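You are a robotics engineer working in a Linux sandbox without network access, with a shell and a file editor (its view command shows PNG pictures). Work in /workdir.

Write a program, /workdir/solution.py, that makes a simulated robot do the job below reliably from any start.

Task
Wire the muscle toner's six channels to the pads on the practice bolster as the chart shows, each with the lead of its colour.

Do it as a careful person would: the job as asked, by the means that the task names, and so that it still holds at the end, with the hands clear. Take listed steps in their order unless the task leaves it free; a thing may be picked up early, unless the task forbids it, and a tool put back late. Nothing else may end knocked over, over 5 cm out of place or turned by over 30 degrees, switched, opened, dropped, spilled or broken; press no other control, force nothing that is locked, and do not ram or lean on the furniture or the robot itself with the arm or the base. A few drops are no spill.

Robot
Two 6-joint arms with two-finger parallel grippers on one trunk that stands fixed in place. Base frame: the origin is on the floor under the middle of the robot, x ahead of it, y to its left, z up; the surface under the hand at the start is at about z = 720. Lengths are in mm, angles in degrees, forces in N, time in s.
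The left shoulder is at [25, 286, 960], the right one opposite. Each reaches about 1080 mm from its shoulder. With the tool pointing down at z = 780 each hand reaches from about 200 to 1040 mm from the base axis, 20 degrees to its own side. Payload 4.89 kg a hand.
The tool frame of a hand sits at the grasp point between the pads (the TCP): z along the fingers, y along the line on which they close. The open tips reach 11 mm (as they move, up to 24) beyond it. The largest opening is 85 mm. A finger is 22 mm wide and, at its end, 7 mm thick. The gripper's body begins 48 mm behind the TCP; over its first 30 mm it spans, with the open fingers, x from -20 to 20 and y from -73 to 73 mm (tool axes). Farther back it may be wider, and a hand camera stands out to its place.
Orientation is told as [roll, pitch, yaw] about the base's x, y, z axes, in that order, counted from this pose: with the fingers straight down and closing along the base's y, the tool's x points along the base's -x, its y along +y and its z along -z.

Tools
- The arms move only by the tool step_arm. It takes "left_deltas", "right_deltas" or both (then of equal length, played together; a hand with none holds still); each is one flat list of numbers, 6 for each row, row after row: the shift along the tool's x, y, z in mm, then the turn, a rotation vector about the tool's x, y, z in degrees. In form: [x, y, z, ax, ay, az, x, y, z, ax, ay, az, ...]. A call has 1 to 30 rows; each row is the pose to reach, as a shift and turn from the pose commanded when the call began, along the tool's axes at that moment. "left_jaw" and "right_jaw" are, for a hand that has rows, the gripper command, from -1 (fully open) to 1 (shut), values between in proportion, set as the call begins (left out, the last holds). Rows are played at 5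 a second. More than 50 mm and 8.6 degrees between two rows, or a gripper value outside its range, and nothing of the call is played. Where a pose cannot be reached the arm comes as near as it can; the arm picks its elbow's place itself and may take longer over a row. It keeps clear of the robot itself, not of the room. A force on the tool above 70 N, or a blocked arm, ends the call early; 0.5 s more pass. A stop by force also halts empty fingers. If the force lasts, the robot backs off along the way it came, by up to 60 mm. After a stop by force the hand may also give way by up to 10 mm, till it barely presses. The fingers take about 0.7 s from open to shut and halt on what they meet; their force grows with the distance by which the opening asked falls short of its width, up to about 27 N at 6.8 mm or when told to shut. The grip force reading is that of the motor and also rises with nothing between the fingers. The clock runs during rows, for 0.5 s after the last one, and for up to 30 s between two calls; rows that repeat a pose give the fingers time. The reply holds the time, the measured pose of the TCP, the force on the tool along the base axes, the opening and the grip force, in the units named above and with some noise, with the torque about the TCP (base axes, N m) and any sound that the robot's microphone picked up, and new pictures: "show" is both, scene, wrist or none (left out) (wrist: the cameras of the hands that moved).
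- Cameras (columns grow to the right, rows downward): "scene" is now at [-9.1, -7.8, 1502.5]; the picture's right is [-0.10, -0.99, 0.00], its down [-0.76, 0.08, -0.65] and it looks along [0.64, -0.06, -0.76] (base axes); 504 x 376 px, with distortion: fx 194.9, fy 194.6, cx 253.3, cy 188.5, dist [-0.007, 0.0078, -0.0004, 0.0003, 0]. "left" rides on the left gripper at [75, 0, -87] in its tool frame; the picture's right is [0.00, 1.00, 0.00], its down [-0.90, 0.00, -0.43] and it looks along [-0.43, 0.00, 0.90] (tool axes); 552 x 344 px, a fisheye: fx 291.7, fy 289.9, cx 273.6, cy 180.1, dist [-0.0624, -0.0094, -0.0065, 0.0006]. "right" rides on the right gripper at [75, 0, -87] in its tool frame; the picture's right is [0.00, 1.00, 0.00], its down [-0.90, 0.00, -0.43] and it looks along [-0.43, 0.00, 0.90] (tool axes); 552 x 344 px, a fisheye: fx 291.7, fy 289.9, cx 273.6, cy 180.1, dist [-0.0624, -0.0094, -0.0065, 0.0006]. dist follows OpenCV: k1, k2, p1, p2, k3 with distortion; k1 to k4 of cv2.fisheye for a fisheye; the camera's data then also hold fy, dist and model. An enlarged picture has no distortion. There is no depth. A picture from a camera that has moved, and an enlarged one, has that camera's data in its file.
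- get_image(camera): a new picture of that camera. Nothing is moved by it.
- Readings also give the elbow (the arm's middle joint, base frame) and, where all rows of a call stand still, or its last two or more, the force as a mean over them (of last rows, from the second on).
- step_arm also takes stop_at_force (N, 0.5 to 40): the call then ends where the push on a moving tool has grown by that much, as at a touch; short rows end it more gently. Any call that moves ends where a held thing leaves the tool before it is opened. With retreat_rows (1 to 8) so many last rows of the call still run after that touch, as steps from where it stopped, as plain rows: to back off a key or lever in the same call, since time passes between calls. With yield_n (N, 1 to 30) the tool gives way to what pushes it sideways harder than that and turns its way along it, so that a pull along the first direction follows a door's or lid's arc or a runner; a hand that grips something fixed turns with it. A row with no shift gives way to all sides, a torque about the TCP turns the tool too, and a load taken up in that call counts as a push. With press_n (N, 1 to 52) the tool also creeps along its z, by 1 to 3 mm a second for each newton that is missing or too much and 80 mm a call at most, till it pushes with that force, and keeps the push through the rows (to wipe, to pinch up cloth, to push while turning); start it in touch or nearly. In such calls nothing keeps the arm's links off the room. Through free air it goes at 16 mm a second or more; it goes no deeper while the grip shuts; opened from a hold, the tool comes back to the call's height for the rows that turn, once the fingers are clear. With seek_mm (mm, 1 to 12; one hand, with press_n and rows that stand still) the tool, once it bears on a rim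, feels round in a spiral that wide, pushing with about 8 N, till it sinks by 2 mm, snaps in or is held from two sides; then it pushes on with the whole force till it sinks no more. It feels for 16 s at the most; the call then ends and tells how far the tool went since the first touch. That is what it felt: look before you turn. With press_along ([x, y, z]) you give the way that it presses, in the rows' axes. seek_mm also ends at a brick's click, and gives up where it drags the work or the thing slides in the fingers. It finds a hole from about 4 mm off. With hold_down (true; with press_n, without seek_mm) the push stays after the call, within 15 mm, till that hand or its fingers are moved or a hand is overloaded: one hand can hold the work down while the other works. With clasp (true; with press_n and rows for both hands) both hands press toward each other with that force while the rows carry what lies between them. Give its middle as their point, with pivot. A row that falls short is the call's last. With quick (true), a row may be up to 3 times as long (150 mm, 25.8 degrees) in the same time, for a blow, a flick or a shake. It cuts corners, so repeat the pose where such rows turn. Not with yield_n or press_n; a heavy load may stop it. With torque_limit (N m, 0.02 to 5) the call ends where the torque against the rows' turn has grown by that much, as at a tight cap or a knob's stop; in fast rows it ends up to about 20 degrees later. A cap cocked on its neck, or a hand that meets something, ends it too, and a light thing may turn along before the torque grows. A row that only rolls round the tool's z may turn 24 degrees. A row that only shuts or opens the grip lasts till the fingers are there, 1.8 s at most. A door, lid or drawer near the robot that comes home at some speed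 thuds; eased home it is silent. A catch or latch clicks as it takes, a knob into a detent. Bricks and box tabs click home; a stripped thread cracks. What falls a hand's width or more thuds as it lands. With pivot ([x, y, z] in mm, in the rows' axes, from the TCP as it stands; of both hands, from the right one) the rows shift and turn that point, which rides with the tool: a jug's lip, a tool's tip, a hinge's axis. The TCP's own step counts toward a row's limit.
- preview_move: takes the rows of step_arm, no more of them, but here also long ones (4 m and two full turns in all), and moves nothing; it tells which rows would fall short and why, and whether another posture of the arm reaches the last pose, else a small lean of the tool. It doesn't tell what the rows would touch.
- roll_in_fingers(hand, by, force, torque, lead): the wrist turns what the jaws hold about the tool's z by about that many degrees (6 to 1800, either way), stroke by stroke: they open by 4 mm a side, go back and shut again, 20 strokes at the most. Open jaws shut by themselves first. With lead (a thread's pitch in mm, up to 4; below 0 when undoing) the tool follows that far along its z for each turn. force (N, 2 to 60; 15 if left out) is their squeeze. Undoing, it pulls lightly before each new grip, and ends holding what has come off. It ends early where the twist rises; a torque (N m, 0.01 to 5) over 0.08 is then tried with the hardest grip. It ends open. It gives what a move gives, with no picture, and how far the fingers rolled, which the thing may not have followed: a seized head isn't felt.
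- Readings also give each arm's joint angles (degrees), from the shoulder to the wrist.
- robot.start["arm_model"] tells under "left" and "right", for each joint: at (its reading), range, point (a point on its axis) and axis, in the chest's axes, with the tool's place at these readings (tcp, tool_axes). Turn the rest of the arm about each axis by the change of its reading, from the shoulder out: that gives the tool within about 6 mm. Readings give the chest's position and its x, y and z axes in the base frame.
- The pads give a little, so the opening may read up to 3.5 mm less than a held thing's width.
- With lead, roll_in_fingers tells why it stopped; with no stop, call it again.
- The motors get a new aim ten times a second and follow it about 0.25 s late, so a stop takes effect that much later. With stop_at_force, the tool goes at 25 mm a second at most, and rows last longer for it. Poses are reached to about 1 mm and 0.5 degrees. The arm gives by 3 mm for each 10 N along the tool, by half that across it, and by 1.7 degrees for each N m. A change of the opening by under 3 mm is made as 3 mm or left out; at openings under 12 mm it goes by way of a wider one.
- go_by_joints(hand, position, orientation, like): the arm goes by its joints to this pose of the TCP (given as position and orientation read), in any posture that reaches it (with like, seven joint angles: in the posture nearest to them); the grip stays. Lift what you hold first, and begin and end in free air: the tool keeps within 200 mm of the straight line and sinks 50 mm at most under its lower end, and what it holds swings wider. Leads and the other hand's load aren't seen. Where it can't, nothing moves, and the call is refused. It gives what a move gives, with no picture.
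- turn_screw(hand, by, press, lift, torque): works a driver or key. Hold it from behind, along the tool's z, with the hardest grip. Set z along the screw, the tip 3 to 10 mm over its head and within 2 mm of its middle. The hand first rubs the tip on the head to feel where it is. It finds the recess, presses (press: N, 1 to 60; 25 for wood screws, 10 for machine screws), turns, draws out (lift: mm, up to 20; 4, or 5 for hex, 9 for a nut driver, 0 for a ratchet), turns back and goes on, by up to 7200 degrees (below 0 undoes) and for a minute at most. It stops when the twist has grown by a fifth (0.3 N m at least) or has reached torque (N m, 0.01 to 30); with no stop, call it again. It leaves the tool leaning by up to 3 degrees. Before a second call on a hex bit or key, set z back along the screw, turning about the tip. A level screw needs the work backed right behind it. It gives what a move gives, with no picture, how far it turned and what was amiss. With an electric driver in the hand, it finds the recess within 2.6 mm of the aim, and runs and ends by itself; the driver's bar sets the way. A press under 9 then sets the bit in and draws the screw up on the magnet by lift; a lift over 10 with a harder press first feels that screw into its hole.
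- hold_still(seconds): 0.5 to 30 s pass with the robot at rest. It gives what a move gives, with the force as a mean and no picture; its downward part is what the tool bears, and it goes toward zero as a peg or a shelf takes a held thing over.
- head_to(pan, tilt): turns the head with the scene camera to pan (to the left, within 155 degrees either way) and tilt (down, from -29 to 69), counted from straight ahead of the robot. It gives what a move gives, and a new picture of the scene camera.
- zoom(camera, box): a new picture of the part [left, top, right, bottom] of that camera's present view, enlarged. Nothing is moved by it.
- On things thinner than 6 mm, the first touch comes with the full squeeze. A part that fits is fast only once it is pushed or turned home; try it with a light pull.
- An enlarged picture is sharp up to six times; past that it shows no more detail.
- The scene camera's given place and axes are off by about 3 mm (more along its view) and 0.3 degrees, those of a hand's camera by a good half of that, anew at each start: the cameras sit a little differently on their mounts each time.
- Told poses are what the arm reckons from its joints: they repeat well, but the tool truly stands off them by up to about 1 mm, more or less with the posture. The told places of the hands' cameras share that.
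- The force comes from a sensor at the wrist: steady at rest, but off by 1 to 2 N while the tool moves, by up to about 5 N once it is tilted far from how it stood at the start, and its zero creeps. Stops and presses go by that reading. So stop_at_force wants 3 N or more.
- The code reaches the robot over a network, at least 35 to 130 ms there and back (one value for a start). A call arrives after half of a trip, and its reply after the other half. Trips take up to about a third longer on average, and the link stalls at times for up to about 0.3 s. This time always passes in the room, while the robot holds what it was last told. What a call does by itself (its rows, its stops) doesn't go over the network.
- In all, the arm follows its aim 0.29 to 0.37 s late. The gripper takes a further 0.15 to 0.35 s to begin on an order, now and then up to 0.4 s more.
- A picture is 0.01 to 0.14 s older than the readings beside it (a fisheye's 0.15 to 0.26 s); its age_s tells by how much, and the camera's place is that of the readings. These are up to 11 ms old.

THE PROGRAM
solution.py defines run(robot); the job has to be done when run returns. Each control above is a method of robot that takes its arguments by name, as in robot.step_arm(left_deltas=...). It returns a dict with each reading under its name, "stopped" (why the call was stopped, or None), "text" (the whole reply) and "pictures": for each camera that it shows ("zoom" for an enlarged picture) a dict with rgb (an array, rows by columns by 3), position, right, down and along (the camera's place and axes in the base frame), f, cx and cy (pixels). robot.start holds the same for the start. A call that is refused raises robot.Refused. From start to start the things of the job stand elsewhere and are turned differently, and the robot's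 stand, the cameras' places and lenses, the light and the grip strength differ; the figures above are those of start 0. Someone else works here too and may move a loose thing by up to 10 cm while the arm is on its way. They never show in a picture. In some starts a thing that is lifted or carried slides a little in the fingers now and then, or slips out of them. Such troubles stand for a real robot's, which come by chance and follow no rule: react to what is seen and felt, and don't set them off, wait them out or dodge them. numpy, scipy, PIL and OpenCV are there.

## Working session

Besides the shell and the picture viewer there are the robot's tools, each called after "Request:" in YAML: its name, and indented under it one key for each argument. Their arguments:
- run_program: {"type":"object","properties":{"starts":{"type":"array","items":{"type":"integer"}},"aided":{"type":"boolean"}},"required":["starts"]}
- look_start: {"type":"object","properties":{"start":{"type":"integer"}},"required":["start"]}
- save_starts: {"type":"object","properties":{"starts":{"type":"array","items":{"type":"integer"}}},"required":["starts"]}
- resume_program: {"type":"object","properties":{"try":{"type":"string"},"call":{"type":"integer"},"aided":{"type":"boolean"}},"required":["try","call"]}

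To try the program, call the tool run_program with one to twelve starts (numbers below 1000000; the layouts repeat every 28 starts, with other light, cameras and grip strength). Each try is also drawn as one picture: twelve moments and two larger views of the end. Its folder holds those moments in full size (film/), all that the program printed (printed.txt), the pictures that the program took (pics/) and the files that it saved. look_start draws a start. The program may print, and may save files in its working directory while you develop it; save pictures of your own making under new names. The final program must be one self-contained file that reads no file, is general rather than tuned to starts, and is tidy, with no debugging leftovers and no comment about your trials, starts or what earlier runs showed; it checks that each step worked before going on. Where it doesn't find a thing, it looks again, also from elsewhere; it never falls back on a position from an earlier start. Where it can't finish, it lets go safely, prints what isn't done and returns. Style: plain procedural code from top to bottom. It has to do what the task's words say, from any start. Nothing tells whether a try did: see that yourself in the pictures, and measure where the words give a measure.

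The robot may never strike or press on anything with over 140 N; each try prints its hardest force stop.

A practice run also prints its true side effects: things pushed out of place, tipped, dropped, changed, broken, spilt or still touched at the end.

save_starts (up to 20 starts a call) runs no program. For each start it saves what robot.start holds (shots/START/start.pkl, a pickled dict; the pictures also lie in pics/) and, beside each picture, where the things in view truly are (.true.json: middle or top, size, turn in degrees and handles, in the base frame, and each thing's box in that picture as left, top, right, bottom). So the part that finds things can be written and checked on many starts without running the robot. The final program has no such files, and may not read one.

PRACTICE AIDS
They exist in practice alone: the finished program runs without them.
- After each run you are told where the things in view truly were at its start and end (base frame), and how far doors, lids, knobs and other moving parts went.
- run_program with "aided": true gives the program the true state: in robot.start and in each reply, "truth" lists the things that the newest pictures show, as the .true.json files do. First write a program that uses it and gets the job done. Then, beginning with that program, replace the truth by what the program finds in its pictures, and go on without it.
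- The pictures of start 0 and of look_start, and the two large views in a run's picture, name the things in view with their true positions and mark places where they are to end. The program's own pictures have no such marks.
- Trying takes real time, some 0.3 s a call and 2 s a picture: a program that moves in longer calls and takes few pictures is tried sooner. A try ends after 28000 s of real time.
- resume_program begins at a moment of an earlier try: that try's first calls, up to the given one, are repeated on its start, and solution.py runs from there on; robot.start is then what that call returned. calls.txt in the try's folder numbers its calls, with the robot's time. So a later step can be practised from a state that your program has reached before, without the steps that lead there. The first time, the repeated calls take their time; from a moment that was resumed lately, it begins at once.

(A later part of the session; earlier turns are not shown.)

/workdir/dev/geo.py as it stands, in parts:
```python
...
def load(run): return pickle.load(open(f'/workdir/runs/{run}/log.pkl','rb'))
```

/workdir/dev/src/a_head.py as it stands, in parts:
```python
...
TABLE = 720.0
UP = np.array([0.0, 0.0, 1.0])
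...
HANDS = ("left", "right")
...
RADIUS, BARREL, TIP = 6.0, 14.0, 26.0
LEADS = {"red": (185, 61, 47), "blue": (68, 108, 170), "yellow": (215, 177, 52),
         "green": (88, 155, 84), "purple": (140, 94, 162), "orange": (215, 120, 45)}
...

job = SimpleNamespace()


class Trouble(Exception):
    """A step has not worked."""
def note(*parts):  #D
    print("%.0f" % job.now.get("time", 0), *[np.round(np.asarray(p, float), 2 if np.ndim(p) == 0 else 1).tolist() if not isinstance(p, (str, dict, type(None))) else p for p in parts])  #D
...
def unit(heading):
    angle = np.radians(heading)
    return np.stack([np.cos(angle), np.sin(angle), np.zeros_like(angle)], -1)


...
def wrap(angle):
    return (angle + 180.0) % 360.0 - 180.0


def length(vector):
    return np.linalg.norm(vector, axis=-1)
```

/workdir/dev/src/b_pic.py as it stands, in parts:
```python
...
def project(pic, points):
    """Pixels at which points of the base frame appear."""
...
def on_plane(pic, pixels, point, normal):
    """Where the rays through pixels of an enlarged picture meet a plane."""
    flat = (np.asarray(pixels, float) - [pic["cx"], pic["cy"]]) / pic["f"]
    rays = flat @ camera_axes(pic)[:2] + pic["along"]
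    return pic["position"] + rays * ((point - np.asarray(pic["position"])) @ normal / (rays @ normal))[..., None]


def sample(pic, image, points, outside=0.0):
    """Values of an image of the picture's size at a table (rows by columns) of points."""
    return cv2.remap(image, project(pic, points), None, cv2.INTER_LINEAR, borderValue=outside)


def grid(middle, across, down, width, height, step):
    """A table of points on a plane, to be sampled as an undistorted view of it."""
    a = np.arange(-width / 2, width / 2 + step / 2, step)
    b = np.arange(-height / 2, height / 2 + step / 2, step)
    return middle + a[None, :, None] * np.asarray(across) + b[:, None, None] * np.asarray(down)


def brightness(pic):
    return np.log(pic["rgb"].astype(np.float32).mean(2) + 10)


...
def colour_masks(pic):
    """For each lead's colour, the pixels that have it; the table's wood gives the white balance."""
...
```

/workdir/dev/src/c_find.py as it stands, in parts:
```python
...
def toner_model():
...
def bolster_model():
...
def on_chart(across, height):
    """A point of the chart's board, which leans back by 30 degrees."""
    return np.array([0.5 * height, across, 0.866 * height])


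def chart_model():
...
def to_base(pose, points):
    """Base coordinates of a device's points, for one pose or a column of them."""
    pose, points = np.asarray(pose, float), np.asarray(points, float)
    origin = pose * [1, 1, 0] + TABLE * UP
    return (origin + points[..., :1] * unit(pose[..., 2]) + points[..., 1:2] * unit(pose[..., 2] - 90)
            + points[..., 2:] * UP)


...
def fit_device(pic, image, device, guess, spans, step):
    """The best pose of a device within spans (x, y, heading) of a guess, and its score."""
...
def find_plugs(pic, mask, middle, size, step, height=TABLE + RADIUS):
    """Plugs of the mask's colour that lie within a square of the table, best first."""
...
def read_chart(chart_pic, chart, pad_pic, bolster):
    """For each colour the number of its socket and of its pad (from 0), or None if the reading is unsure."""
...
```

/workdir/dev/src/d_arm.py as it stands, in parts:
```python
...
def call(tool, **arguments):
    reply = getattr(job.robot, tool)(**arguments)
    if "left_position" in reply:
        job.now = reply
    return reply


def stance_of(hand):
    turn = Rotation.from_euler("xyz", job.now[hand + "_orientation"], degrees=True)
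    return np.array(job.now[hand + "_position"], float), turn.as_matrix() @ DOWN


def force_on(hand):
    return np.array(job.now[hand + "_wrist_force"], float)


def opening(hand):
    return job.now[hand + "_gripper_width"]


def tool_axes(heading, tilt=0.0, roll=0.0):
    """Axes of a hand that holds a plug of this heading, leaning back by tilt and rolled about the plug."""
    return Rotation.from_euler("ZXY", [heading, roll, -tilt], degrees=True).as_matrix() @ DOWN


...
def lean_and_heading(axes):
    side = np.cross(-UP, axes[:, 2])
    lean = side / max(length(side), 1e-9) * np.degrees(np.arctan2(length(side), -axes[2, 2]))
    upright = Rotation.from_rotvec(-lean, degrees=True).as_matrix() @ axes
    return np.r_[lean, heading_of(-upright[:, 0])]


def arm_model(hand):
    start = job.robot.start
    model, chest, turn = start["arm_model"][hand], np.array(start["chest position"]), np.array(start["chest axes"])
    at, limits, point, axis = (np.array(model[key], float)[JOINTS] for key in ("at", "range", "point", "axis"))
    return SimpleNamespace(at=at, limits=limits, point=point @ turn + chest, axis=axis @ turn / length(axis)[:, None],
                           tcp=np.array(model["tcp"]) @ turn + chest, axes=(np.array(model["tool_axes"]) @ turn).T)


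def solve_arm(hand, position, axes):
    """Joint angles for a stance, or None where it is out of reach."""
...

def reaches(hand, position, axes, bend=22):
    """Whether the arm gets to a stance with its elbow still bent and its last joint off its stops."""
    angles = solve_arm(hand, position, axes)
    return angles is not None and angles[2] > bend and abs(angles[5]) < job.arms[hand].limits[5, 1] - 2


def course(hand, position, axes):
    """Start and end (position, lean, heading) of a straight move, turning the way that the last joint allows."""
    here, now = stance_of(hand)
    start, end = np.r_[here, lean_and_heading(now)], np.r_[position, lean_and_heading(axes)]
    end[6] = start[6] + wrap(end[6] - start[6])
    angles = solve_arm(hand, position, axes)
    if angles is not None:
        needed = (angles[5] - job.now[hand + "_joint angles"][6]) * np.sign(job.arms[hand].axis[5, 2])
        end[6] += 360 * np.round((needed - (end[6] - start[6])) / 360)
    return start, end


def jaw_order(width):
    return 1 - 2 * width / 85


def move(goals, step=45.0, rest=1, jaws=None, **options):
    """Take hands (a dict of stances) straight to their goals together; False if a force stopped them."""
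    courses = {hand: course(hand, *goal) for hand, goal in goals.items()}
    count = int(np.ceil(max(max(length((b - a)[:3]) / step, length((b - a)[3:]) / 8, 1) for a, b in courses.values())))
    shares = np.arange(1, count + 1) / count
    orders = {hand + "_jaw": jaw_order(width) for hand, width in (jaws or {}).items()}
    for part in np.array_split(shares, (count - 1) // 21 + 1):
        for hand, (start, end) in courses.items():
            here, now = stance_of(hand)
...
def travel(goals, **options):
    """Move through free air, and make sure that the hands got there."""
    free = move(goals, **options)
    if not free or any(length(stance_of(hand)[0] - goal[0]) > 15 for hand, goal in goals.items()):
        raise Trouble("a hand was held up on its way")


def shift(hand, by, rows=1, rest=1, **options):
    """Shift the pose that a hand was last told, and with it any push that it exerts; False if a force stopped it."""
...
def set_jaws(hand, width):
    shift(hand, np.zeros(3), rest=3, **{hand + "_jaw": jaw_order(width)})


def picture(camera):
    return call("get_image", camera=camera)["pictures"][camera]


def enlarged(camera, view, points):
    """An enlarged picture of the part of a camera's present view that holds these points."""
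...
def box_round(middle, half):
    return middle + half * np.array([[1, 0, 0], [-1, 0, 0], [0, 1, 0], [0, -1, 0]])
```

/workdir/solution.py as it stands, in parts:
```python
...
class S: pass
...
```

```bash
cd /workdir; python - <<'E'
s=open('dev/src/d_arm.py').read()
old=s[s.index("def reaches("):s.index("def jaw_order")]
new='''def reaches(hand, position, axes, bend=22):
    """Whether the arm gets to a stance with its elbow still bent."""
    angles = solve_arm(hand, position, axes)
    return angles is not None and angles[2] > bend


def wrist_turn(hand, position, axes):
    """The axes nearest to these that the last joint's stops allow, and the turn of the hand's heading to them."""
    angles = solve_arm(hand, position, axes)
    if angles is None:
        raise Trouble(f"the {hand} hand cannot reach a place")
    arm, now = job.arms[hand], job.now[hand + "_joint angles"][6]
    wanted = angles[5] + np.array([-360, 0, 360])
    allowed = np.clip(wanted, *(arm.limits[5] + [3, -3]))
    best = np.argmin(abs(allowed - now) + abs(allowed - wanted) * (6 if job.held[hand] else 20))
    sense = np.sign(arm.axis[5, 2])
    roll = Rotation.from_euler("z", sense * (wanted - allowed)[best], degrees=True).as_matrix()
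    return axes @ roll, sense * (allowed[best] - now)


def course(hand, position, axes):
    """Start and end (position, lean, heading) of a straight move, turning the way that the last joint allows."""
    here, now = stance_of(hand)
    axes, turn = wrist_turn(hand, position, axes)
    start, end = np.r_[here, lean_and_heading(now)], np.r_[position, lean_and_heading(axes)]
    end[6] = start[6] + turn + wrap(end[6] - start[6] - turn)
    return start, end


'''
s=s.replace(old,new)
open('dev/src/d_arm.py','w').write(s)
E
cat > dev/src/e_task.py <<'E'
# ---------------------------------------------------------------- looking round

def park(*hands):
    """Take empty hands up and out of the head camera's view of the table."""
    low = {hand: stance_of(hand) for hand in hands if stance_of(hand)[0][2] < TABLE + 130}
    if low:
        travel({hand: (position - 100 * axes[:, 2], axes) for hand, (position, axes) in low.items()}, rest=0)
    travel({hand: (np.array(PARKING[hand][0]), tool_axes(PARKING[hand][1])) for hand in hands}, rest=0)


def locate(device, view, whole):
    """Find a device anywhere in the picture of the whole table, then closely; returns the close picture."""
    look = paleness if device is job.chart else brightness
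    rough, _ = fit_device(whole, look(whole), device, np.r_[WORK_MIDDLE[:2], 0], (420, 550, 90), 11)
    close = enlarged("scene", view, box_round(to_base(rough, device.edges[:, :3].mean(0)), 230 if device is job.chart else 190))
    device.pose, score = fit_device(close, look(close), device, rough, (70, 70, 12), 5)
    note("locate", device.name, rough, device.pose, score)  #D
    if score < 0.3:
        raise Trouble(f"the {device.name} is not in sight")
    return close


def survey():
    """Find the toner, the bolster and the chart, and read which lead goes where."""
    for pan, tilt in ((0, 50), (15, 42), (-15, 42)):
        view = call("head_to", pan=pan, tilt=tilt)["pictures"]["scene"]
        whole = enlarged("scene", view, np.vstack([box_round(WORK_MIDDLE + z * UP, 520) for z in (0, 100)]))
        try:
            locate(job.toner, view, whole)
            pads = locate(job.bolster, view, whole)
            job.wiring = read_chart(locate(job.chart, view, whole), job.chart, pads, job.bolster)
        except Trouble:
            continue
        if job.wiring:
            return
    raise Trouble("the toner, the bolster and the chart could not all be made out")


def to_device(device, points):
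    away = points - to_base(device.pose, np.zeros(3))
    return np.stack([away @ unit(device.pose[2]), away @ unit(device.pose[2] - 90), away[..., 2]], -1)


def room_round(points):
    """Distance from each point to the nearest of the toner, the bolster and the chart's board."""
    def from_box(local, low, high):
        return length(np.maximum(np.maximum(low - local, local - high), 0))

    board = to_device(job.chart, points) @ np.array([[0.866, 0, -0.5], on_chart(1, 0), on_chart(0, 1)]).T
    bolster = to_device(job.bolster, points)
    return np.min([from_box(to_device(job.toner, points), (0, -139, 0), (149, 139, 92)),
                   from_box(bolster, (-16, -157, 0), (72, 157, 42)), from_box(bolster, (0, -133, 0), (56, 133, 69)),
                   from_box(board, (-3, -210, 0), (3, 210, 300))], 0)


def loose_plugs(pic, mask, middle, size, step):
    """Plugs that lie on the table, without those printed on the chart or seated in a device."""
    plugs = []
    for plug in find_plugs(pic, mask, middle, size, step):
        sight = np.asarray(pic["position"]) - plug.place
        line = plug.place + np.arange(0, 300, 4)[:, None] * sight / sight[2]
        seated = any(length(line - seat(device, colour)).min() < 22 for colour, device in seated_ends())
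        if plug.score > 0.5 and not seated and room_round(line).min() > 0:
            plugs.append(plug)
    return plugs


def seated_ends():
    return [(colour, device) for colour in LEADS for device in (job.toner, job.bolster) if (colour, device.name) in job.seated]


def hole_of(device, colour):
    return device.holes[job.wiring[colour][device is job.bolster]]


def seat(device, colour, back=0.0, up=0.0):
    """The place of a lead's plug when it is home in a device, or that far before and above it."""
    return to_base(device.pose, hole_of(device, colour) + (-BARREL - back, 0, up))


def find_leads(colours):
    """The loose plugs of these colours, as the head camera sees them."""
    view = picture("scene")
    known = [plug.place for colour in colours for plug in job.plugs.get(colour, [])]
    if not known:
        whole = enlarged("scene", view, box_round(WORK_MIDDLE, 520))
        masks = colour_masks(whole)
        known = [plug.place for colour in colours for plug in loose_plugs(whole, masks[colour], WORK_MIDDLE, 1040, 2.0)[:2]]
    if not known:
        raise Trouble("no loose plug is in sight")
    middle = (np.min(known, 0) + np.max(known, 0)) / 2
    half = max(220, np.ptp(known, axis=0).max() / 2 + 80)
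    pic = enlarged("scene", view, box_round(middle, half))
    masks = colour_masks(pic)
    for colour in colours:
        job.plugs[colour] = loose_plugs(pic, masks[colour], middle, 3 * half, 1.2)[:2]
        note("plugs", colour, *[np.r_[p.place[:2], p.heading, p.score * 10] for p in job.plugs[colour]])  #D


# ---------------------------------------------------------------- picking up plugs

def grasp_stance(hand, plug):
    """The stance in which the fingertips stand on the table on either side of a plug's barrel."""
    axes = tool_axes(plug.heading, TILT[hand])
    height = FINGERTIP * -axes[2, 2] + 11 * abs(axes[2, 0])
    return plug.place - 3 * unit(plug.heading) + axes[:, 2] * (height - RADIUS) / axes[2, 2], axes


def hand_room(position, axes):
    return (room_round(position + HAND_SHAPE[:, :3] @ axes.T) - HAND_SHAPE[:, 3]).min()


def can_take(hand, plug):
    position, axes = grasp_stance(hand, plug)
    return reaches(hand, position, axes, 15) and reaches(hand, position + 70 * UP, axes, 10) and hand_room(position, axes) > 0


def look_closely(hand, colour, plug):
    """Bring the hand over a plug and find it again with the hand's camera."""
    for height in (65, 65, 65, 65):
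        position, axes = grasp_stance(hand, plug)
        over = position + height * UP + (20 - 2 * TILT[hand]) * unit(plug.heading)
        if length((stance_of(hand)[0] - over)[:2]) > 80:
            travel({hand: (over + 50 * UP, axes)} if reaches(hand, over + 50 * UP, axes, 5) else {hand: (over, axes)}, rest=0, jaws={hand: 24})
        travel({hand: (over, axes)}, rest=2, jaws={hand: 24})
        pic = picture(hand)
        plugs = loose_plugs(pic, colour_masks(pic)[colour], plug.place, 300, 0.7)
        note("close", colour, *[np.r_[p.place[:2], p.heading, p.score * 10] for p in plugs])  #D
        if not plugs:
            break
        seen = max(plugs, key=lambda other: other.score - length(other.place - plug.place) / 120)
        if length(seen.place - plug.place) < 35 and abs(wrap(seen.heading - plug.heading)) < 30:
            return seen
        plug = seen
    raise Trouble(f"the {colour} plug is not where it was")


def pick(hand, colour, plug):
    """Take a plug by its barrel, as deep between the fingers as the table allows, and lift it."""
    plug = look_closely(hand, colour, plug)
    low, axes = grasp_stance(hand, plug)
    travel({hand: (low + 20 * UP, axes)}, step=25)
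    move({hand: (low + 5.5 * UP, axes)}, step=5, rest=0, stop_at_force=4)
    set_jaws(hand, 16)
    shift(hand, -10 * UP, rows=4, rest=0, stop_at_force=3.5)
    raised = stance_of(hand)[0][2] - low[2]
    shift(hand, 1.8 * UP, rest=0)
    set_jaws(hand, 0)
    position, axes = stance_of(hand)
    lying = plug.place + (raised if abs(raised) < 2 else 0) * UP
    offset = axes.T @ (lying - position) * (1, 0, 1)
    note("PICK", hand, colour, "raised", raised, "width", opening(hand), "offset", offset)  #D
    if raised > 6 or not 11 < opening(hand) < 13.4:
        set_jaws(hand, 22)
        travel({hand: (position + 70 * UP, axes)})
        raise Trouble(f"the {colour} plug did not come between the fingers")
    job.held[hand] = SimpleNamespace(colour=colour, offset=offset, tilt=TILT[hand])
    carry({hand: (position + 60 * UP, axes)}, step=20)


def carry(goals, step=35.0, **options):
    """Move hands that hold plugs, and forget those that have slipped out on the way."""
    free = move(goals, step=step, **options)
    lost = [hand for hand in HANDS if job.held[hand] and opening(hand) < 9]
    for hand in lost:
        job.held[hand] = None
    if lost:
        raise Trouble("a plug has slipped out of the fingers")
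    if not free:
        raise Trouble("a hand was held up on its way")


def holding(hand, place, heading, rolls=(0, 10, 20, 30, 40)):
    """The stance that puts the held plug at a place, rolled about the plug as far as the arm's reach demands."""
    grip = job.held[hand]
    for roll in rolls:
        axes = tool_axes(heading, grip.tilt, roll)
        if reaches(hand, place - axes @ grip.offset, axes):
            break
    return place - axes @ grip.offset, axes


# ---------------------------------------------------------------- plugging in

def refit(hand, device):
    """Find a device again from the hand that hovers before it."""
    pic = picture(hand)
    image = brightness(pic)
    hidden = cv2.dilate(sum(colour_masks(pic).values()), None, iterations=2)
    cv2.fillPoly(hidden, [FINGERS_IN_VIEW], 1)
    image[hidden > 0] = np.nan
    pose, score = fit_device(pic, image, device, device.pose, (110, 110, 12), 5)
    note("refit", hand, device.name, pose, "by", pose - device.pose, "score", score)  #D
    if score < 0.15:
        raise Trouble(f"the {device.name} is not where it was")
    device.pose = pose
    return pic


def slot_view(hand):
    """An enlarged picture of the held plug and what lies before it, seen between the fingers."""
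    return call("zoom", camera=hand, box=[228, 205, 320, 297])["pictures"]["zoom"]


def measure_grip(hand, pic):
    """Correct the record of where the plug sits in the fingers by the front edge of its barrel."""
    grip = job.held[hand]
    position, axes = stance_of(hand)
    own = axes @ tool_axes(0, grip.tilt).T
    top = position + axes @ grip.offset + RADIUS * own[:, 2]
    mask = sample(pic, colour_masks(pic)[grip.colour], grid(top + 10 * own[:, 0], own[:, 1], own[:, 0], 24, 40, 0.1))
    rows = np.flatnonzero((mask > 0.5).sum(1) > 30)
    if len(rows) < 30:
        raise Trouble(f"the {grip.colour} plug is not seen in the fingers")
    front = rows.max() / 10 - 10 + 0.3
    columns = np.flatnonzero(mask[max(0, rows.max() - 110):rows.max() - 60].mean(0) > 0.5)
    aside = (columns.min() + columns.max()) / 20 - 12
    grip.offset = grip.offset + axes.T @ own @ (front - BARREL, aside, 0)
    note("grip", hand, "front", front - BARREL, "aside", aside, "wide", np.ptp(columns) / 10)  #D


def find_hole(pic, device, hole):
    """The pixel of the dark hole that is expected at a point of a device's front, or None."""
    points = grid(hole, unit(device.pose[2] - 90), UP, 22, 22, 0.2)
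    face = cv2.GaussianBlur(sample(pic, brightness(pic), points), (0, 0), 3)
    spokes = [(int(round(18 * np.sin(t))), int(round(18 * np.cos(t)))) for t in np.radians(np.arange(0, 360, 45))]
    core = cv2.GaussianBlur(face, (0, 0), 4)
    contrast = np.sort([np.roll(face, spoke, (0, 1)) for spoke in spokes], 0)[1] - core
    contrast = contrast[18:-18, 18:-18]
    row, column = np.unravel_index(contrast.argmax(), contrast.shape)
    note("hole", (column + 18) * 0.2 - 11, (row + 18) * 0.2 - 11, "contrast", contrast.max())  #D
    return project(pic, points[row + 18, column + 18]) if contrast.max() > 0.15 else None


def plug_place(hand):
    position, axes = stance_of(hand)
    return position + axes @ job.held[hand].offset


def steer(hand, place):
    """Shift the held plug to a place, to within half a millimetre."""
    for _ in range(3):
        error = place - plug_place(hand)
        if length(error) < 0.5:
            return
        shift(hand, error, rows=int(length(error) / 15) + 1)


def hover_stance(hand, device):
    return holding(hand, seat(device, job.held[hand].colour, 35, 80), device.pose[2])


def start_plug(hand, device):
    """From above the hole, bring the pin before it and slide it in until it meets the catch."""
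    colour = job.held[hand].colour
    inward = unit(device.pose[2])
    carry({hand: holding(hand, seat(device, colour, 22), device.pose[2])}, step=20, rest=2)
    pic = slot_view(hand)
    measure_grip(hand, pic)
    hole = to_base(device.pose, hole_of(device, colour))
    pixel = find_hole(pic, device, hole)
    if pixel is not None:
        hole = on_plane(pic, pixel, hole, UP)
    for attempt in range(4):
        steer(hand, hole - (TIP + 4) * inward)
        shift(hand, 16 * inward, rows=5, rest=0, stop_at_force=7)
        depth = (plug_place(hand) - hole) @ inward + TIP
        note("START", hand, colour, attempt, "depth", depth, "F", force_on(hand) @ inward, force_on(hand)[2])  #D
        if depth > 3.5:
            return
        pic = slot_view(hand)
        tip = plug_place(hand) + TIP * inward
        pixel = find_hole(pic, device, tip)
        shift(hand, -5 * inward)
        if pixel is not None:
            hole = on_plane(pic, pixel, tip, inward)
    raise Trouble(f"the {colour} plug does not go into the {device.name}")


def push_home(hand, device):
    """Push a started plug on until it snaps in; False if the device gives way first."""
    inward = unit(device.pose[2])
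    begun = stance_of(hand)[0]
    snapped, hardest = False, 0
    for _ in range(20):
        shift(hand, 2 * inward)
        snapped = "snap" in job.now["text"]
        push, gone = -force_on(hand) @ inward, (stance_of(hand)[0] - begun) @ inward
        note("   push", push, "gone", gone)  #D
        if snapped or push > 45 or (gone > 7 and push < hardest + 0.5):
            break
        hardest = max(hardest, push)
    note("HOME", hand, device.name, hole_of(device, job.held[hand].colour)[1], snapped, "hardest", hardest, "gone", gone)  #D
    shift(hand, -push / 2.2 * inward)
    return snapped


def let_go(hand):
    position, axes = stance_of(hand)
    set_jaws(hand, 24)
    job.held[hand] = None
    travel({hand: (position - 85 * axes[:, 2], axes)}, step=25, rest=0)


def hold_down(hand, point, axes):
    """Press the shut fingers on a point of a device's top, so that it does not slide."""
    touch = point - FINGERTIP * axes[:, 2]
    travel({hand: (touch + 70 * UP - 30 * axes[:, 2], axes)}, jaws={hand: 0}, rest=0)
    travel({hand: (touch + 18 * UP, axes)}, step=25)
    if shift(hand, -30 * UP, rows=6, rest=0, stop_at_force=5):
        raise Trouble("the fingers did not meet the device's top")
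    shift(hand, np.zeros(3), rest=7, press_n=32, press_along=(-UP @ axes).tolist(), hold_down=True)


def lift_off(hand):
    position, axes = stance_of(hand)
    move({hand: (position + 60 * UP - 40 * axes[:, 2], axes)}, step=25, rest=0)


def hold_bolster(colour):
    pad = job.bolster.holes[max(0, job.wiring[colour][1] - 2)]
    hold_down("left", to_base(job.bolster.pose, pad + (36, 0, 14)), tool_axes(job.bolster.pose[2], 0, -30))


def wire(colour):
    first, second = sorted(job.plugs[colour], key=lambda plug: (not can_take("left", plug), to_device(job.bolster, plug.place) @ (1, 1, 0)))
    pick("left", colour, first)
    heading = job.bolster.pose[2]
    aside = to_device(job.bolster, second.place) + (-110, -180, 120)
    carry({"left": (to_base(job.bolster.pose, aside), stance_of("left")[1])})
    pick("right", colour, second)
    carry({hand: (stance_of(hand)[0] * (1, 1, 0) + (TABLE + 340) * UP, stance_of(hand)[1]) for hand in HANDS})
    for height in (330, 140):
        carry({hand: holding(hand, to_base(job.bolster.pose, (-140, across, height)), heading) for hand, across in zip(HANDS, (-170, 90))})
    picture("scene")  #D
    carry({"left": hover_stance("left", job.toner), "right": hover_stance("right", job.bolster)}, rest=2)
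    refit("left", job.toner)
    start_plug("left", job.toner)
    if push_home("left", job.toner):
        job.seated.add((colour, "toner"))
    let_go("left")
    refit("right", job.bolster)
    hold_bolster(colour)
    start_plug("right", job.bolster)
    if push_home("right", job.bolster):
        job.seated.add((colour, "bolster"))
    let_go("right")
    lift_off("left")
    park(*HANDS)


def run(robot):
    job.robot, job.now = robot, robot.start
    job.arms = {hand: arm_model(hand) for hand in HANDS}
    job.toner, job.bolster, job.chart = toner_model(), bolster_model(), chart_model()
    job.held, job.plugs, job.seated = dict.fromkeys(HANDS), {}, set()
    park(*HANDS)
    survey()
    todo = list(LEADS)
    for _ in range(NLEADS):
        find_leads(todo)
        colour = max((c for c in todo if len(job.plugs[c]) == 2), key=lambda c: (any(can_take("left", p) for p in job.plugs[c]), sum(to_device(job.bolster, p.place)[1] for p in job.plugs[c])))
        todo.remove(colour)
        try:
            wire(colour)
        except Trouble as trouble:
            print("TROUBLE", trouble)
            break
    picture("scene")
E
python - <<'E'
s=open('/workdir/dev/src/a_head.py').read()
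s=s.replace('''job = SimpleNamespace()
''','''WORK_MIDDLE = np.array([780.0, 50.0, TABLE])
PARKING = {"left": ([430.0, 440.0, 980.0], -45), "right": ([430.0, -500.0, 980.0], 60)}

# The nearly shut fingers end this far beyond the TCP. The left hand leans back, to clear the toner's tall front.
FINGERTIP = 23.2
TILT = {"left": 10.0, "right": 0.0}
FINGERS_IN_VIEW = np.array([(222, 200), (328, 200), (338, 258), (390, 264), (525, 344), (25, 344), (160, 264), (212, 258)])
# Balls (x, y, z, radius in the tool's frame) that wrap a hand.
HAND_SHAPE = np.array([(0, side * y, z, r) for side in (-1, 1) for y, z, r in ((10, 12, 11), (18, -15, 16), (42, -55, 22))]
                      + [(0, 0, -90, 45), (0, 0, -150, 45), (0, 0, -230, 60), (75, 0, -95, 32)], float)
NLEADS = 1  #D

job = SimpleNamespace()
''')
open('/workdir/dev/src/a_head.py','w').write(s)
E
cat > dev/build.sh <<'E'
#!/bin/bash
cd /workdir
if [ "$1" = final ]; then cat dev/src/[a-z]_*.py | grep -v '  #D$' > solution.py; else cat dev/src/[a-z]_*.py > solution.py; fi
python -c "import ast;ast.parse(open('solution.py').read())"; wc -l solution.py
E
chmod +x dev/build.sh; dev/build.sh; python - <<'E'
import pickle,sys,types
sys.path.insert(0,'/workdir')
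import solution as S, numpy as np
st=pickle.load(open('/workdir/shots/0/start.pkl','rb'))
print([k for k in st])
S.job.robot=types.SimpleNamespace(start=st); S.job.now=st; S.job.arms={h:S.arm_model(h) for h in S.HANDS}; S.job.held=dict.fromkeys(S.HANDS)
for h in S.HANDS:
    print(S.solve_arm(h,*S.stance_of(h)), st[h+'_joint angles'])
    for y in (100,135,140,150,-48): print(y,S.solve_arm(h,np.array([500,-100,760.]),S.tool_axes(y,10)).round(1), S.course(h,np.array([500,-100,760.]),S.tool_axes(y,10))[1].round(1))
E
```

```text
845 solution.py
['stopped', 'text', 'time', 'left_position', 'left_orientation', 'left_wrist_force', 'left_moment', 'left_gripper_width', 'left_grasp_force', 'left_joint angles', 'left_elbow', 'right_position', 'right_orientation', 'right_wrist_force', 'right_moment', 'right_gripper_width', 'right_grasp_force', 'right_joint angles', 'right_elbow', 'chest position', 'chest axes', 'head pan, tilt', 'pictures', 'arm_model']
[ 14.59        7.55      100.41      107.93       89.96       14.5641634] [14.6, 7.5, 0.0, 100.4, 107.9, 90.0, 14.6]
100 [ 40.7  45.2  83.9 121.4  96.3 141.1] [ 500.  -100.   760.     9.8    1.7   -0.   100. ]
135 [ 38.8  45.6  82.5 118.2  91.1 173.9] [ 500.  -100.   760.     7.1    7.1   -0.   133.1]
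140 [ 38.5  45.5  82.6 118.1  90.2 178.5] [ 500.  -100.   760.     6.4    7.7   -0.   133.5]
150 [  37.9   45.3   83.   118.4   88.6 -172.2] [ 500.  -100.   760.     5.     8.7   -0.  -209.8]
-48 [ 37.8  40.5  99.8 150.2  88.2 -10.1] [ 500.  -100.   760.    -7.4   -6.7    0.   -48. ]
[-4.91        8.14       90.09       98.22       89.98       -5.08946536] [-4.9, 8.1, 0.0, 90.1, 98.2, 90.0, -5.1]
100 [ 17.1  29.  119.8 150.   80.  -82.8] [ 500.  -100.   760.     9.8    1.7   -0.   100. ]
135 [  17.6   29.9  115.3  140.6   81.1 -117.7] [ 500.  -100.   760.     7.1    7.1   -0.   135. ]
140 [  17.8   30.1  114.6  139.4   81.5 -122.5] [ 500.  -100.   760.     6.4    7.7   -0.   140. ]
150 [  18.3   30.4  113.4  137.1   82.5 -132.1] [ 500.  -100.   760.     5.     8.7   -0.   150. ]
-48 [ 26.1  30.6 117.4 150.7  99.6  73.9] [ 500.  -100.   760.    -7.4   -6.7    0.   -48. ]
```

```bash
cd /workdir; cat dev/build.sh; wc -l dev/src/*.py solution.py; cat dev/src/a_head.py dev/src/b_pic.py dev/src/c_find.py
```

```text
#!/bin/bash
cd /workdir
if [ "$1" = final ]; then cat dev/src/[a-z]_*.py | grep -v '  #D$' > solution.py; else cat dev/src/[a-z]_*.py > solution.py; fi
python -c "import ast;ast.parse(open('solution.py').read())"; wc -l solution.py
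   65 dev/src/a_head.py
   66 dev/src/b_pic.py
  185 dev/src/c_find.py
  160 dev/src/d_arm.py
  369 dev/src/e_task.py
  845 solution.py
 1690 total
"""Wire the muscle toner's six channels to the bolster's pads as the chart shows.

Lengths are in mm, angles in degrees, forces in N. A heading is an angle about the vertical from the base's x.
"""
from types import SimpleNamespace

import cv2
import numpy as np
from scipy.optimize import linear_sum_assignment
from scipy.spatial.transform import Rotation

TABLE = 720.0
UP = np.array([0.0, 0.0, 1.0])
DOWN = np.diag([-1.0, 1.0, -1.0])
HANDS = ("left", "right")
JOINTS = [0, 1, 3, 4, 5, 6]

# A plug lies along its heading: cone, barrel, pin. Its place is the middle of the barrel.
RADIUS, BARREL, TIP = 6.0, 14.0, 26.0

LEADS = {"red": (185, 61, 47), "blue": (68, 108, 170), "yellow": (215, 177, 52),
         "green": (88, 155, 84), "purple": (140, 94, 162), "orange": (215, 120, 45)}
WOOD = (195, 152, 110)
BACKGROUNDS = [WOOD, (115, 82, 50), (175, 200, 165), (95, 112, 80), (200, 198, 192), (205, 150, 115), (50, 72, 85)]

WORK_MIDDLE = np.array([780.0, 50.0, TABLE])
PARKING = {"left": ([430.0, 440.0, 980.0], -45), "right": ([430.0, -500.0, 980.0], 60)}

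# The nearly shut fingers end this far beyond the TCP. The left hand leans back, to clear the toner's tall front.
FINGERTIP = 23.2
TILT = {"left": 10.0, "right": 0.0}
FINGERS_IN_VIEW = np.array([(222, 200), (328, 200), (338, 258), (390, 264), (525, 344), (25, 344), (160, 264), (212, 258)])
# Balls (x, y, z, radius in the tool's frame) that wrap a hand.
HAND_SHAPE = np.array([(0, side * y, z, r) for side in (-1, 1) for y, z, r in ((10, 12, 11), (18, -15, 16), (42, -55, 22))]
                      + [(0, 0, -90, 45), (0, 0, -150, 45), (0, 0, -230, 60), (75, 0, -95, 32)], float)
NLEADS = 1  #D

job = SimpleNamespace()


class Trouble(Exception):
    """A step has not worked."""


def note(*parts):  #D
    print("%.0f" % job.now.get("time", 0), *[np.round(np.asarray(p, float), 2 if np.ndim(p) == 0 else 1).tolist() if not isinstance(p, (str, dict, type(None))) else p for p in parts])  #D
def extra():  #D
    return " | ".join(l[:150] for l in job.now["text"].split("\n") if not l.startswith(("left_", "right_", "chest", "head", "time")))  #D
def unit(heading):
    angle = np.radians(heading)
    return np.stack([np.cos(angle), np.sin(angle), np.zeros_like(angle)], -1)


def heading_of(vector):
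    return np.degrees(np.arctan2(vector[1], vector[0]))


def wrap(angle):
    return (angle + 180.0) % 360.0 - 180.0


def length(vector):
    return np.linalg.norm(vector, axis=-1)


# ---------------------------------------------------------------- pictures

def camera_axes(pic):
    return np.array([pic["right"], pic["down"], pic["along"]], float)


def project(pic, points):
    """Pixels at which points of the base frame appear."""
    seen = ((points - np.asarray(pic["position"])) @ camera_axes(pic).T).astype(np.float32)
    if pic.get("model") == "fisheye":
        k = np.float32(pic["dist"])
        off = np.maximum(np.hypot(seen[..., 0], seen[..., 1]), 1e-6)
        t = np.arctan2(off, seen[..., 2])
        q = t * t
        flat = seen[..., :2] * (t * (1 + q * (k[0] + q * (k[1] + q * (k[2] + q * k[3])))) / off)[..., None]
    else:
        flat = seen[..., :2] / np.maximum(seen[..., 2:], 1.0)
    return flat * np.float32([pic["f"], pic.get("fy", pic["f"])]) + np.float32([pic["cx"], pic["cy"]])


def on_plane(pic, pixels, point, normal):
    """Where the rays through pixels of an enlarged picture meet a plane."""
    flat = (np.asarray(pixels, float) - [pic["cx"], pic["cy"]]) / pic["f"]
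    rays = flat @ camera_axes(pic)[:2] + pic["along"]
    return pic["position"] + rays * ((point - np.asarray(pic["position"])) @ normal / (rays @ normal))[..., None]


def sample(pic, image, points, outside=0.0):
    """Values of an image of the picture's size at a table (rows by columns) of points."""
    return cv2.remap(image, project(pic, points), None, cv2.INTER_LINEAR, borderValue=outside)


def grid(middle, across, down, width, height, step):
    """A table of points on a plane, to be sampled as an undistorted view of it."""
    a = np.arange(-width / 2, width / 2 + step / 2, step)
    b = np.arange(-height / 2, height / 2 + step / 2, step)
    return middle + a[None, :, None] * np.asarray(across) + b[:, None, None] * np.asarray(down)


def brightness(pic):
    return np.log(pic["rgb"].astype(np.float32).mean(2) + 10)


def chroma(rgb):
    logs = np.log(np.asarray(rgb, np.float32) + 8)
    return logs - logs.mean(-1, keepdims=True)


def paleness(pic):
    return -1.5 * length(chroma(cv2.GaussianBlur(pic["rgb"], (0, 0), 0.7)))


def colour_masks(pic):
    """For each lead's colour, the pixels that have it; the table's wood gives the white balance."""
    rgb = cv2.GaussianBlur(pic["rgb"], (0, 0), 0.7)
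    tint = chroma(rgb)
    wood = (length(tint - chroma(WOOD)) < 0.14) & (rgb.max(2) > 130)
    if wood.mean() > 0.05:
        tint -= np.median(tint[wood], 0) - chroma(WOOD)
    unlike = length(tint[:, :, None] - chroma(list(LEADS.values()) + BACKGROUNDS))
    unlike[:, :, :len(LEADS)] *= 0.7
    nearest = unlike.argmin(2)
    return {name: ((nearest == i) & (rgb.max(2) > 0.3 * max(LEADS[name]))).astype(np.float32)
            for i, name in enumerate(LEADS)}


# ---------------------------------------------------------------- finding the toner and the bolster
# A device's frame has its origin on the table under the middle of its row of holes. Its coordinates are
# (inward, along the row from the first hole to the last, up); a pose is (x, y, heading of inward).

def edge(start, end, dark_side, count):
    """Points on a straight edge of a device, each with the direction toward its darker side."""
    return [np.r_[point, dark_side] for point in np.linspace(start, end, count)]


def ring(middle, radius, outward):
    """Points on a circle of a device's front; outward is 1 where the outside is darker, else -1."""
    spokes = [np.array([0, np.cos(t), np.sin(t)]) for t in np.radians(np.arange(0, 360, 45))]
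    return [np.r_[middle + radius * spoke, outward * spoke] for spoke in spokes]


def toner_model():
    holes = np.array([[0, 43 * (i - 2.5), 35] for i in range(6)])
    edges = [e for hole in holes for e in ring(hole, 12, 1)]
    edges += edge((0, -125, 68), (0, 125, 68), (0, 0, -1), 12)
    edges += edge((82, -52, 92), (82, 52, 92), (1, 0, 0), 6) + edge((132, -52, 92), (132, 52, 92), (-1, 0, 0), 6)
    edges += edge((148, -125, 92), (148, 125, 92), (1, 0, 0), 6)
    for side in (-1, 1):
        edges += edge((90, 61.5 * side, 92), (124, 61.5 * side, 92), (0, -side, 0), 4)
        edges += edge((15, 138 * side, 92), (130, 138 * side, 92), (0, side, 0), 4)
    return SimpleNamespace(name="toner", holes=holes, edges=np.array(edges), pose=None)


def bolster_model():
    holes = np.array([[0, 46 * (i - 2.5), 55] for i in range(6)])
    edges = edge((-20, -130, 0), (-20, 130, 0), (0.5, 0, 0.9), 12)
    for _, u, _ in holes:
        edges += edge((0, u - 11, 41), (0, u + 11, 41), (-0.5, 0, -0.9), 3)
        edges += edge((56, u - 10, 68), (56, u + 10, 68), (1, 0, 0), 2)
        for side in (-1, 1):
            edges += edge((0, u + 18 * side, 46), (0, u + 18 * side, 62), (0, side, 0), 2)
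            edges += edge((12, u + 18 * side, 68), (42, u + 18 * side, 68), (0, side, 0), 2)
    for side in (-1, 1):
        edges += edge((-18, 143 * side, 12), (-6, 143 * side, 36), (0, -side, 0), 4)
    return SimpleNamespace(name="bolster", holes=holes, edges=np.array(edges), pose=None)


def on_chart(across, height):
    """A point of the chart's board, which leans back by 30 degrees."""
    return np.array([0.5 * height, across, 0.866 * height])


def chart_model():
    rows = 215.0 - 36 * np.arange(6)
    edges = edge(on_chart(-190, 0), on_chart(190, 0), on_chart(0, -1), 10)
    for row in rows:
        for side in (-1, 1):
            edges += edge(on_chart(-70, row + 3.5 * side), on_chart(70, row + 3.5 * side), on_chart(0, -side), 3)
            edges += edge(on_chart(-112, row + 8 * side), on_chart(112, row + 8 * side), on_chart(0, -side), 2)
            edges += edge(on_chart(127 * side, row - 3), on_chart(127 * side, row + 3), on_chart(-side, 0), 2)
    return SimpleNamespace(name="chart", rows=rows, edges=np.array(edges), pose=None)


def to_base(pose, points):
    """Base coordinates of a device's points, for one pose or a column of them."""
    pose, points = np.asarray(pose, float), np.asarray(points, float)
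    origin = pose * [1, 1, 0] + TABLE * UP
    return (origin + points[..., :1] * unit(pose[..., 2]) + points[..., 1:2] * unit(pose[..., 2] - 90)
            + points[..., 2:] * UP)


def edge_scores(pic, image, device, poses, gap):
    """How much of the device's light and dark edges the picture shows, for each of the poses."""
    pixel = length(to_base(poses.mean(0), np.zeros(3)) - pic["position"]) / pic["f"]
    known = np.isfinite(image).astype(np.float32)
    blur = max(0.6, 0.6 * gap / pixel)
    smooth = cv2.GaussianBlur(np.nan_to_num(image), (0, 0), blur) / (cv2.GaussianBlur(known, (0, 0), blur) + 1e-6)
    smooth[known == 0] = np.nan
    points, shift = device.edges[:, :3], device.edges[:, 3:] * gap
    scores = []
    for some in np.array_split(poses[:, None], len(poses) // 2000 + 1):
        light, dark = (sample(pic, smooth, to_base(some, points + s * shift), np.nan) for s in (-1, 1))
        scores.append(np.nan_to_num(np.tanh(2 * (light - dark))).mean(1))
    return np.concatenate(scores)


def poses_around(pose, spans, steps):
    ticks = [np.arange(-(span // step), span // step + 1) * step for span, step in zip(spans, steps)]
    return np.stack(np.meshgrid(*ticks), -1).reshape(-1, 3) + pose


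def fit_device(pic, image, device, guess, spans, step):
    """The best pose of a device within spans (x, y, heading) of a guess, and its score."""
    poses = poses_around(guess, spans, (step, step, 0.6 * step))
    order = np.argsort(-edge_scores(pic, image, device, poses, 0.8 * step))
    seeds = []
    for pose in poses[order[:300]]:
        if len(seeds) < 6 and all(length(pose - seed) > 3 * step for seed in seeds):
            seeds.append(pose)
    fits = []
    for pose in seeds:
        for fine in (step / 2, step / 4, step / 8, step / 16):
            poses = poses_around(pose, (3 * fine, 3 * fine, 1.5 * fine), (fine, fine, fine / 2))
            scores = edge_scores(pic, image, device, poses, max(1.5, 1.2 * fine))
            pose = poses[scores.argmax()]
        fits.append((scores.max(), pose))
    score, pose = max(fits, key=lambda fit: fit[0])
    return pose, score


# ---------------------------------------------------------------- finding plugs

def plug_pattern(heading, view, step):
    """A plug's outline as seen along view, drawn on the level plane of its axis: + inside, - round it."""
    half = int(40 / step)
    around = np.radians(np.arange(0, 360, 20))[:, None]
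    circle = np.cos(around) * unit(heading + 90) + np.sin(around) * UP

    def draw(*parts):
        mask = np.zeros((2 * half + 1, 2 * half + 1), np.uint8)
        for part in parts:
            points = np.vstack([at * unit(heading) + radius * circle for at, radius in part])
            flat = (points[:, :2] - points[:, 2:] * view[:2] / view[2]) / step + half
            cv2.fillConvexPoly(mask, cv2.convexHull(np.round(flat * 16).astype(np.int32)), 1, shift=4)
        return mask.astype(np.float32)

    r = RADIUS - step / 2
    body = draw([(BARREL - step / 2, r), (-BARREL, r)], [(-BARREL, r - 1.5), (-TIP, r - 3.3)])
    rim = draw([(BARREL + 4, r + 3), (-TIP, r + 3)]) * (1 - np.maximum(body, draw([(0, 3), (-TIP - 6, 3)])))
    ahead = draw([(BARREL + 2, r), (TIP, r)]) * (1 - draw([(0, r), (BARREL + 2, r)]))
    return body / body.sum() - rim / rim.sum() - 0.4 * ahead / ahead.sum()


def find_plugs(pic, mask, middle, size, step, height=TABLE + RADIUS):
    """Plugs of the mask's colour that lie within a square of the table, best first."""
    points = grid(np.r_[middle[:2], height], (1, 0, 0), (0, 1, 0), size + 80, size + 80, step)
    top = sample(pic, mask, points)
    half = int(40 / step)
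    thick = cv2.blur(top, (int(9 / step), int(9 / step)))[half:-half, half:-half] > 0.55
    found = []
    for x, y, w, h, _ in cv2.connectedComponentsWithStats(cv2.dilate(thick.astype(np.uint8), None, iterations=2))[2][1:]:
        crop = top[y:y + h + 2 * half, x:x + w + 2 * half]
        view = points[y + half + h // 2, x + half + w // 2] - pic["position"]
        headings = np.arange(-180.0, 180.0, 4.0)
        scores = np.array([cv2.matchTemplate(crop, plug_pattern(a, view, step), cv2.TM_CCORR) for a in headings])
        best = scores.max(0)
        for row, column in np.argwhere((best == cv2.dilate(best, np.ones((7, 7)))) & (best > 0.4)):
            found.append(SimpleNamespace(place=points[y + half + row, x + half + column], score=best[row, column],
                                         heading=headings[scores[:, row, column].argmax()]))
    plugs = []
    for plug in sorted(found, key=lambda plug: -plug.score):
        if all(abs((plug.place - other.place) @ unit(other.heading)) > 30
               or abs((plug.place - other.place) @ unit(other.heading + 90)) > 9 for other in plugs):
            plugs.append(plug)
    return plugs


# ---------------------------------------------------------------- reading the chart

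def letter_shape(pic, pose, middle, down):
    """The dark letter round a point of a device, cut out and scaled to a square; None if there is none."""
    patch = sample(pic, brightness(pic), to_base(pose, grid(middle, (0, 1, 0), down, 42, 46, 0.5)))
    low, high = np.percentile(patch, [5, 75])
    ink = np.clip((high - patch) / max(high - low, 0.1), 0, 1)
    _, labels, stats, centres = cv2.connectedComponentsWithStats((ink > 0.45).astype(np.uint8))
    near = [i for i in range(1, len(stats)) if stats[i, 4] > 150 and length(centres[i] - (42, 46)) < 20]
    if not near:
        return None
    x, y, w, h, _ = stats[max(near, key=lambda i: stats[i, 4])]
    shape = cv2.GaussianBlur(cv2.resize(ink[y:y + h, x:x + w], (24, 24)), (0, 0), 1.2).ravel()
    return (shape - shape.mean()) / length(shape - shape.mean())


def read_chart(chart_pic, chart, pad_pic, bolster):
    """For each colour the number of its socket and of its pad (from 0), or None if the reading is unsure."""
    masks = colour_masks(chart_pic)
    bars = to_base(chart.pose, np.array([np.linspace(on_chart(-120, row), on_chart(120, row), 40) for row in chart.rows]))
    tints = np.array([sample(chart_pic, masks[colour], bars).mean(1) for colour in LEADS])
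    wanted = [letter_shape(chart_pic, chart.pose, on_chart(152, row + 3.5), on_chart(0, -1)) for row in chart.rows]
    printed = [letter_shape(pad_pic, bolster.pose, hole + (27, 0, 13), (-1, 0, 0)) for hole in bolster.holes]
    if any(shape is None for shape in wanted + printed):
        return None
    likeness = np.array(wanted) @ np.array(printed).T
    sockets = linear_sum_assignment(-tints)[1]
    pads = linear_sum_assignment(-likeness)[1]
    print('likeness', likeness[range(6), pads].round(2), np.sort(likeness, 1)[:, -2].round(2), tints[range(6), sockets].round(2))  #D
    if tints[range(6), sockets].min() < 0.3 or likeness[range(6), pads].min() < 0.6:
        return None
    return {colour: (socket, pads[socket]) for colour, socket in zip(LEADS, sockets)}
```

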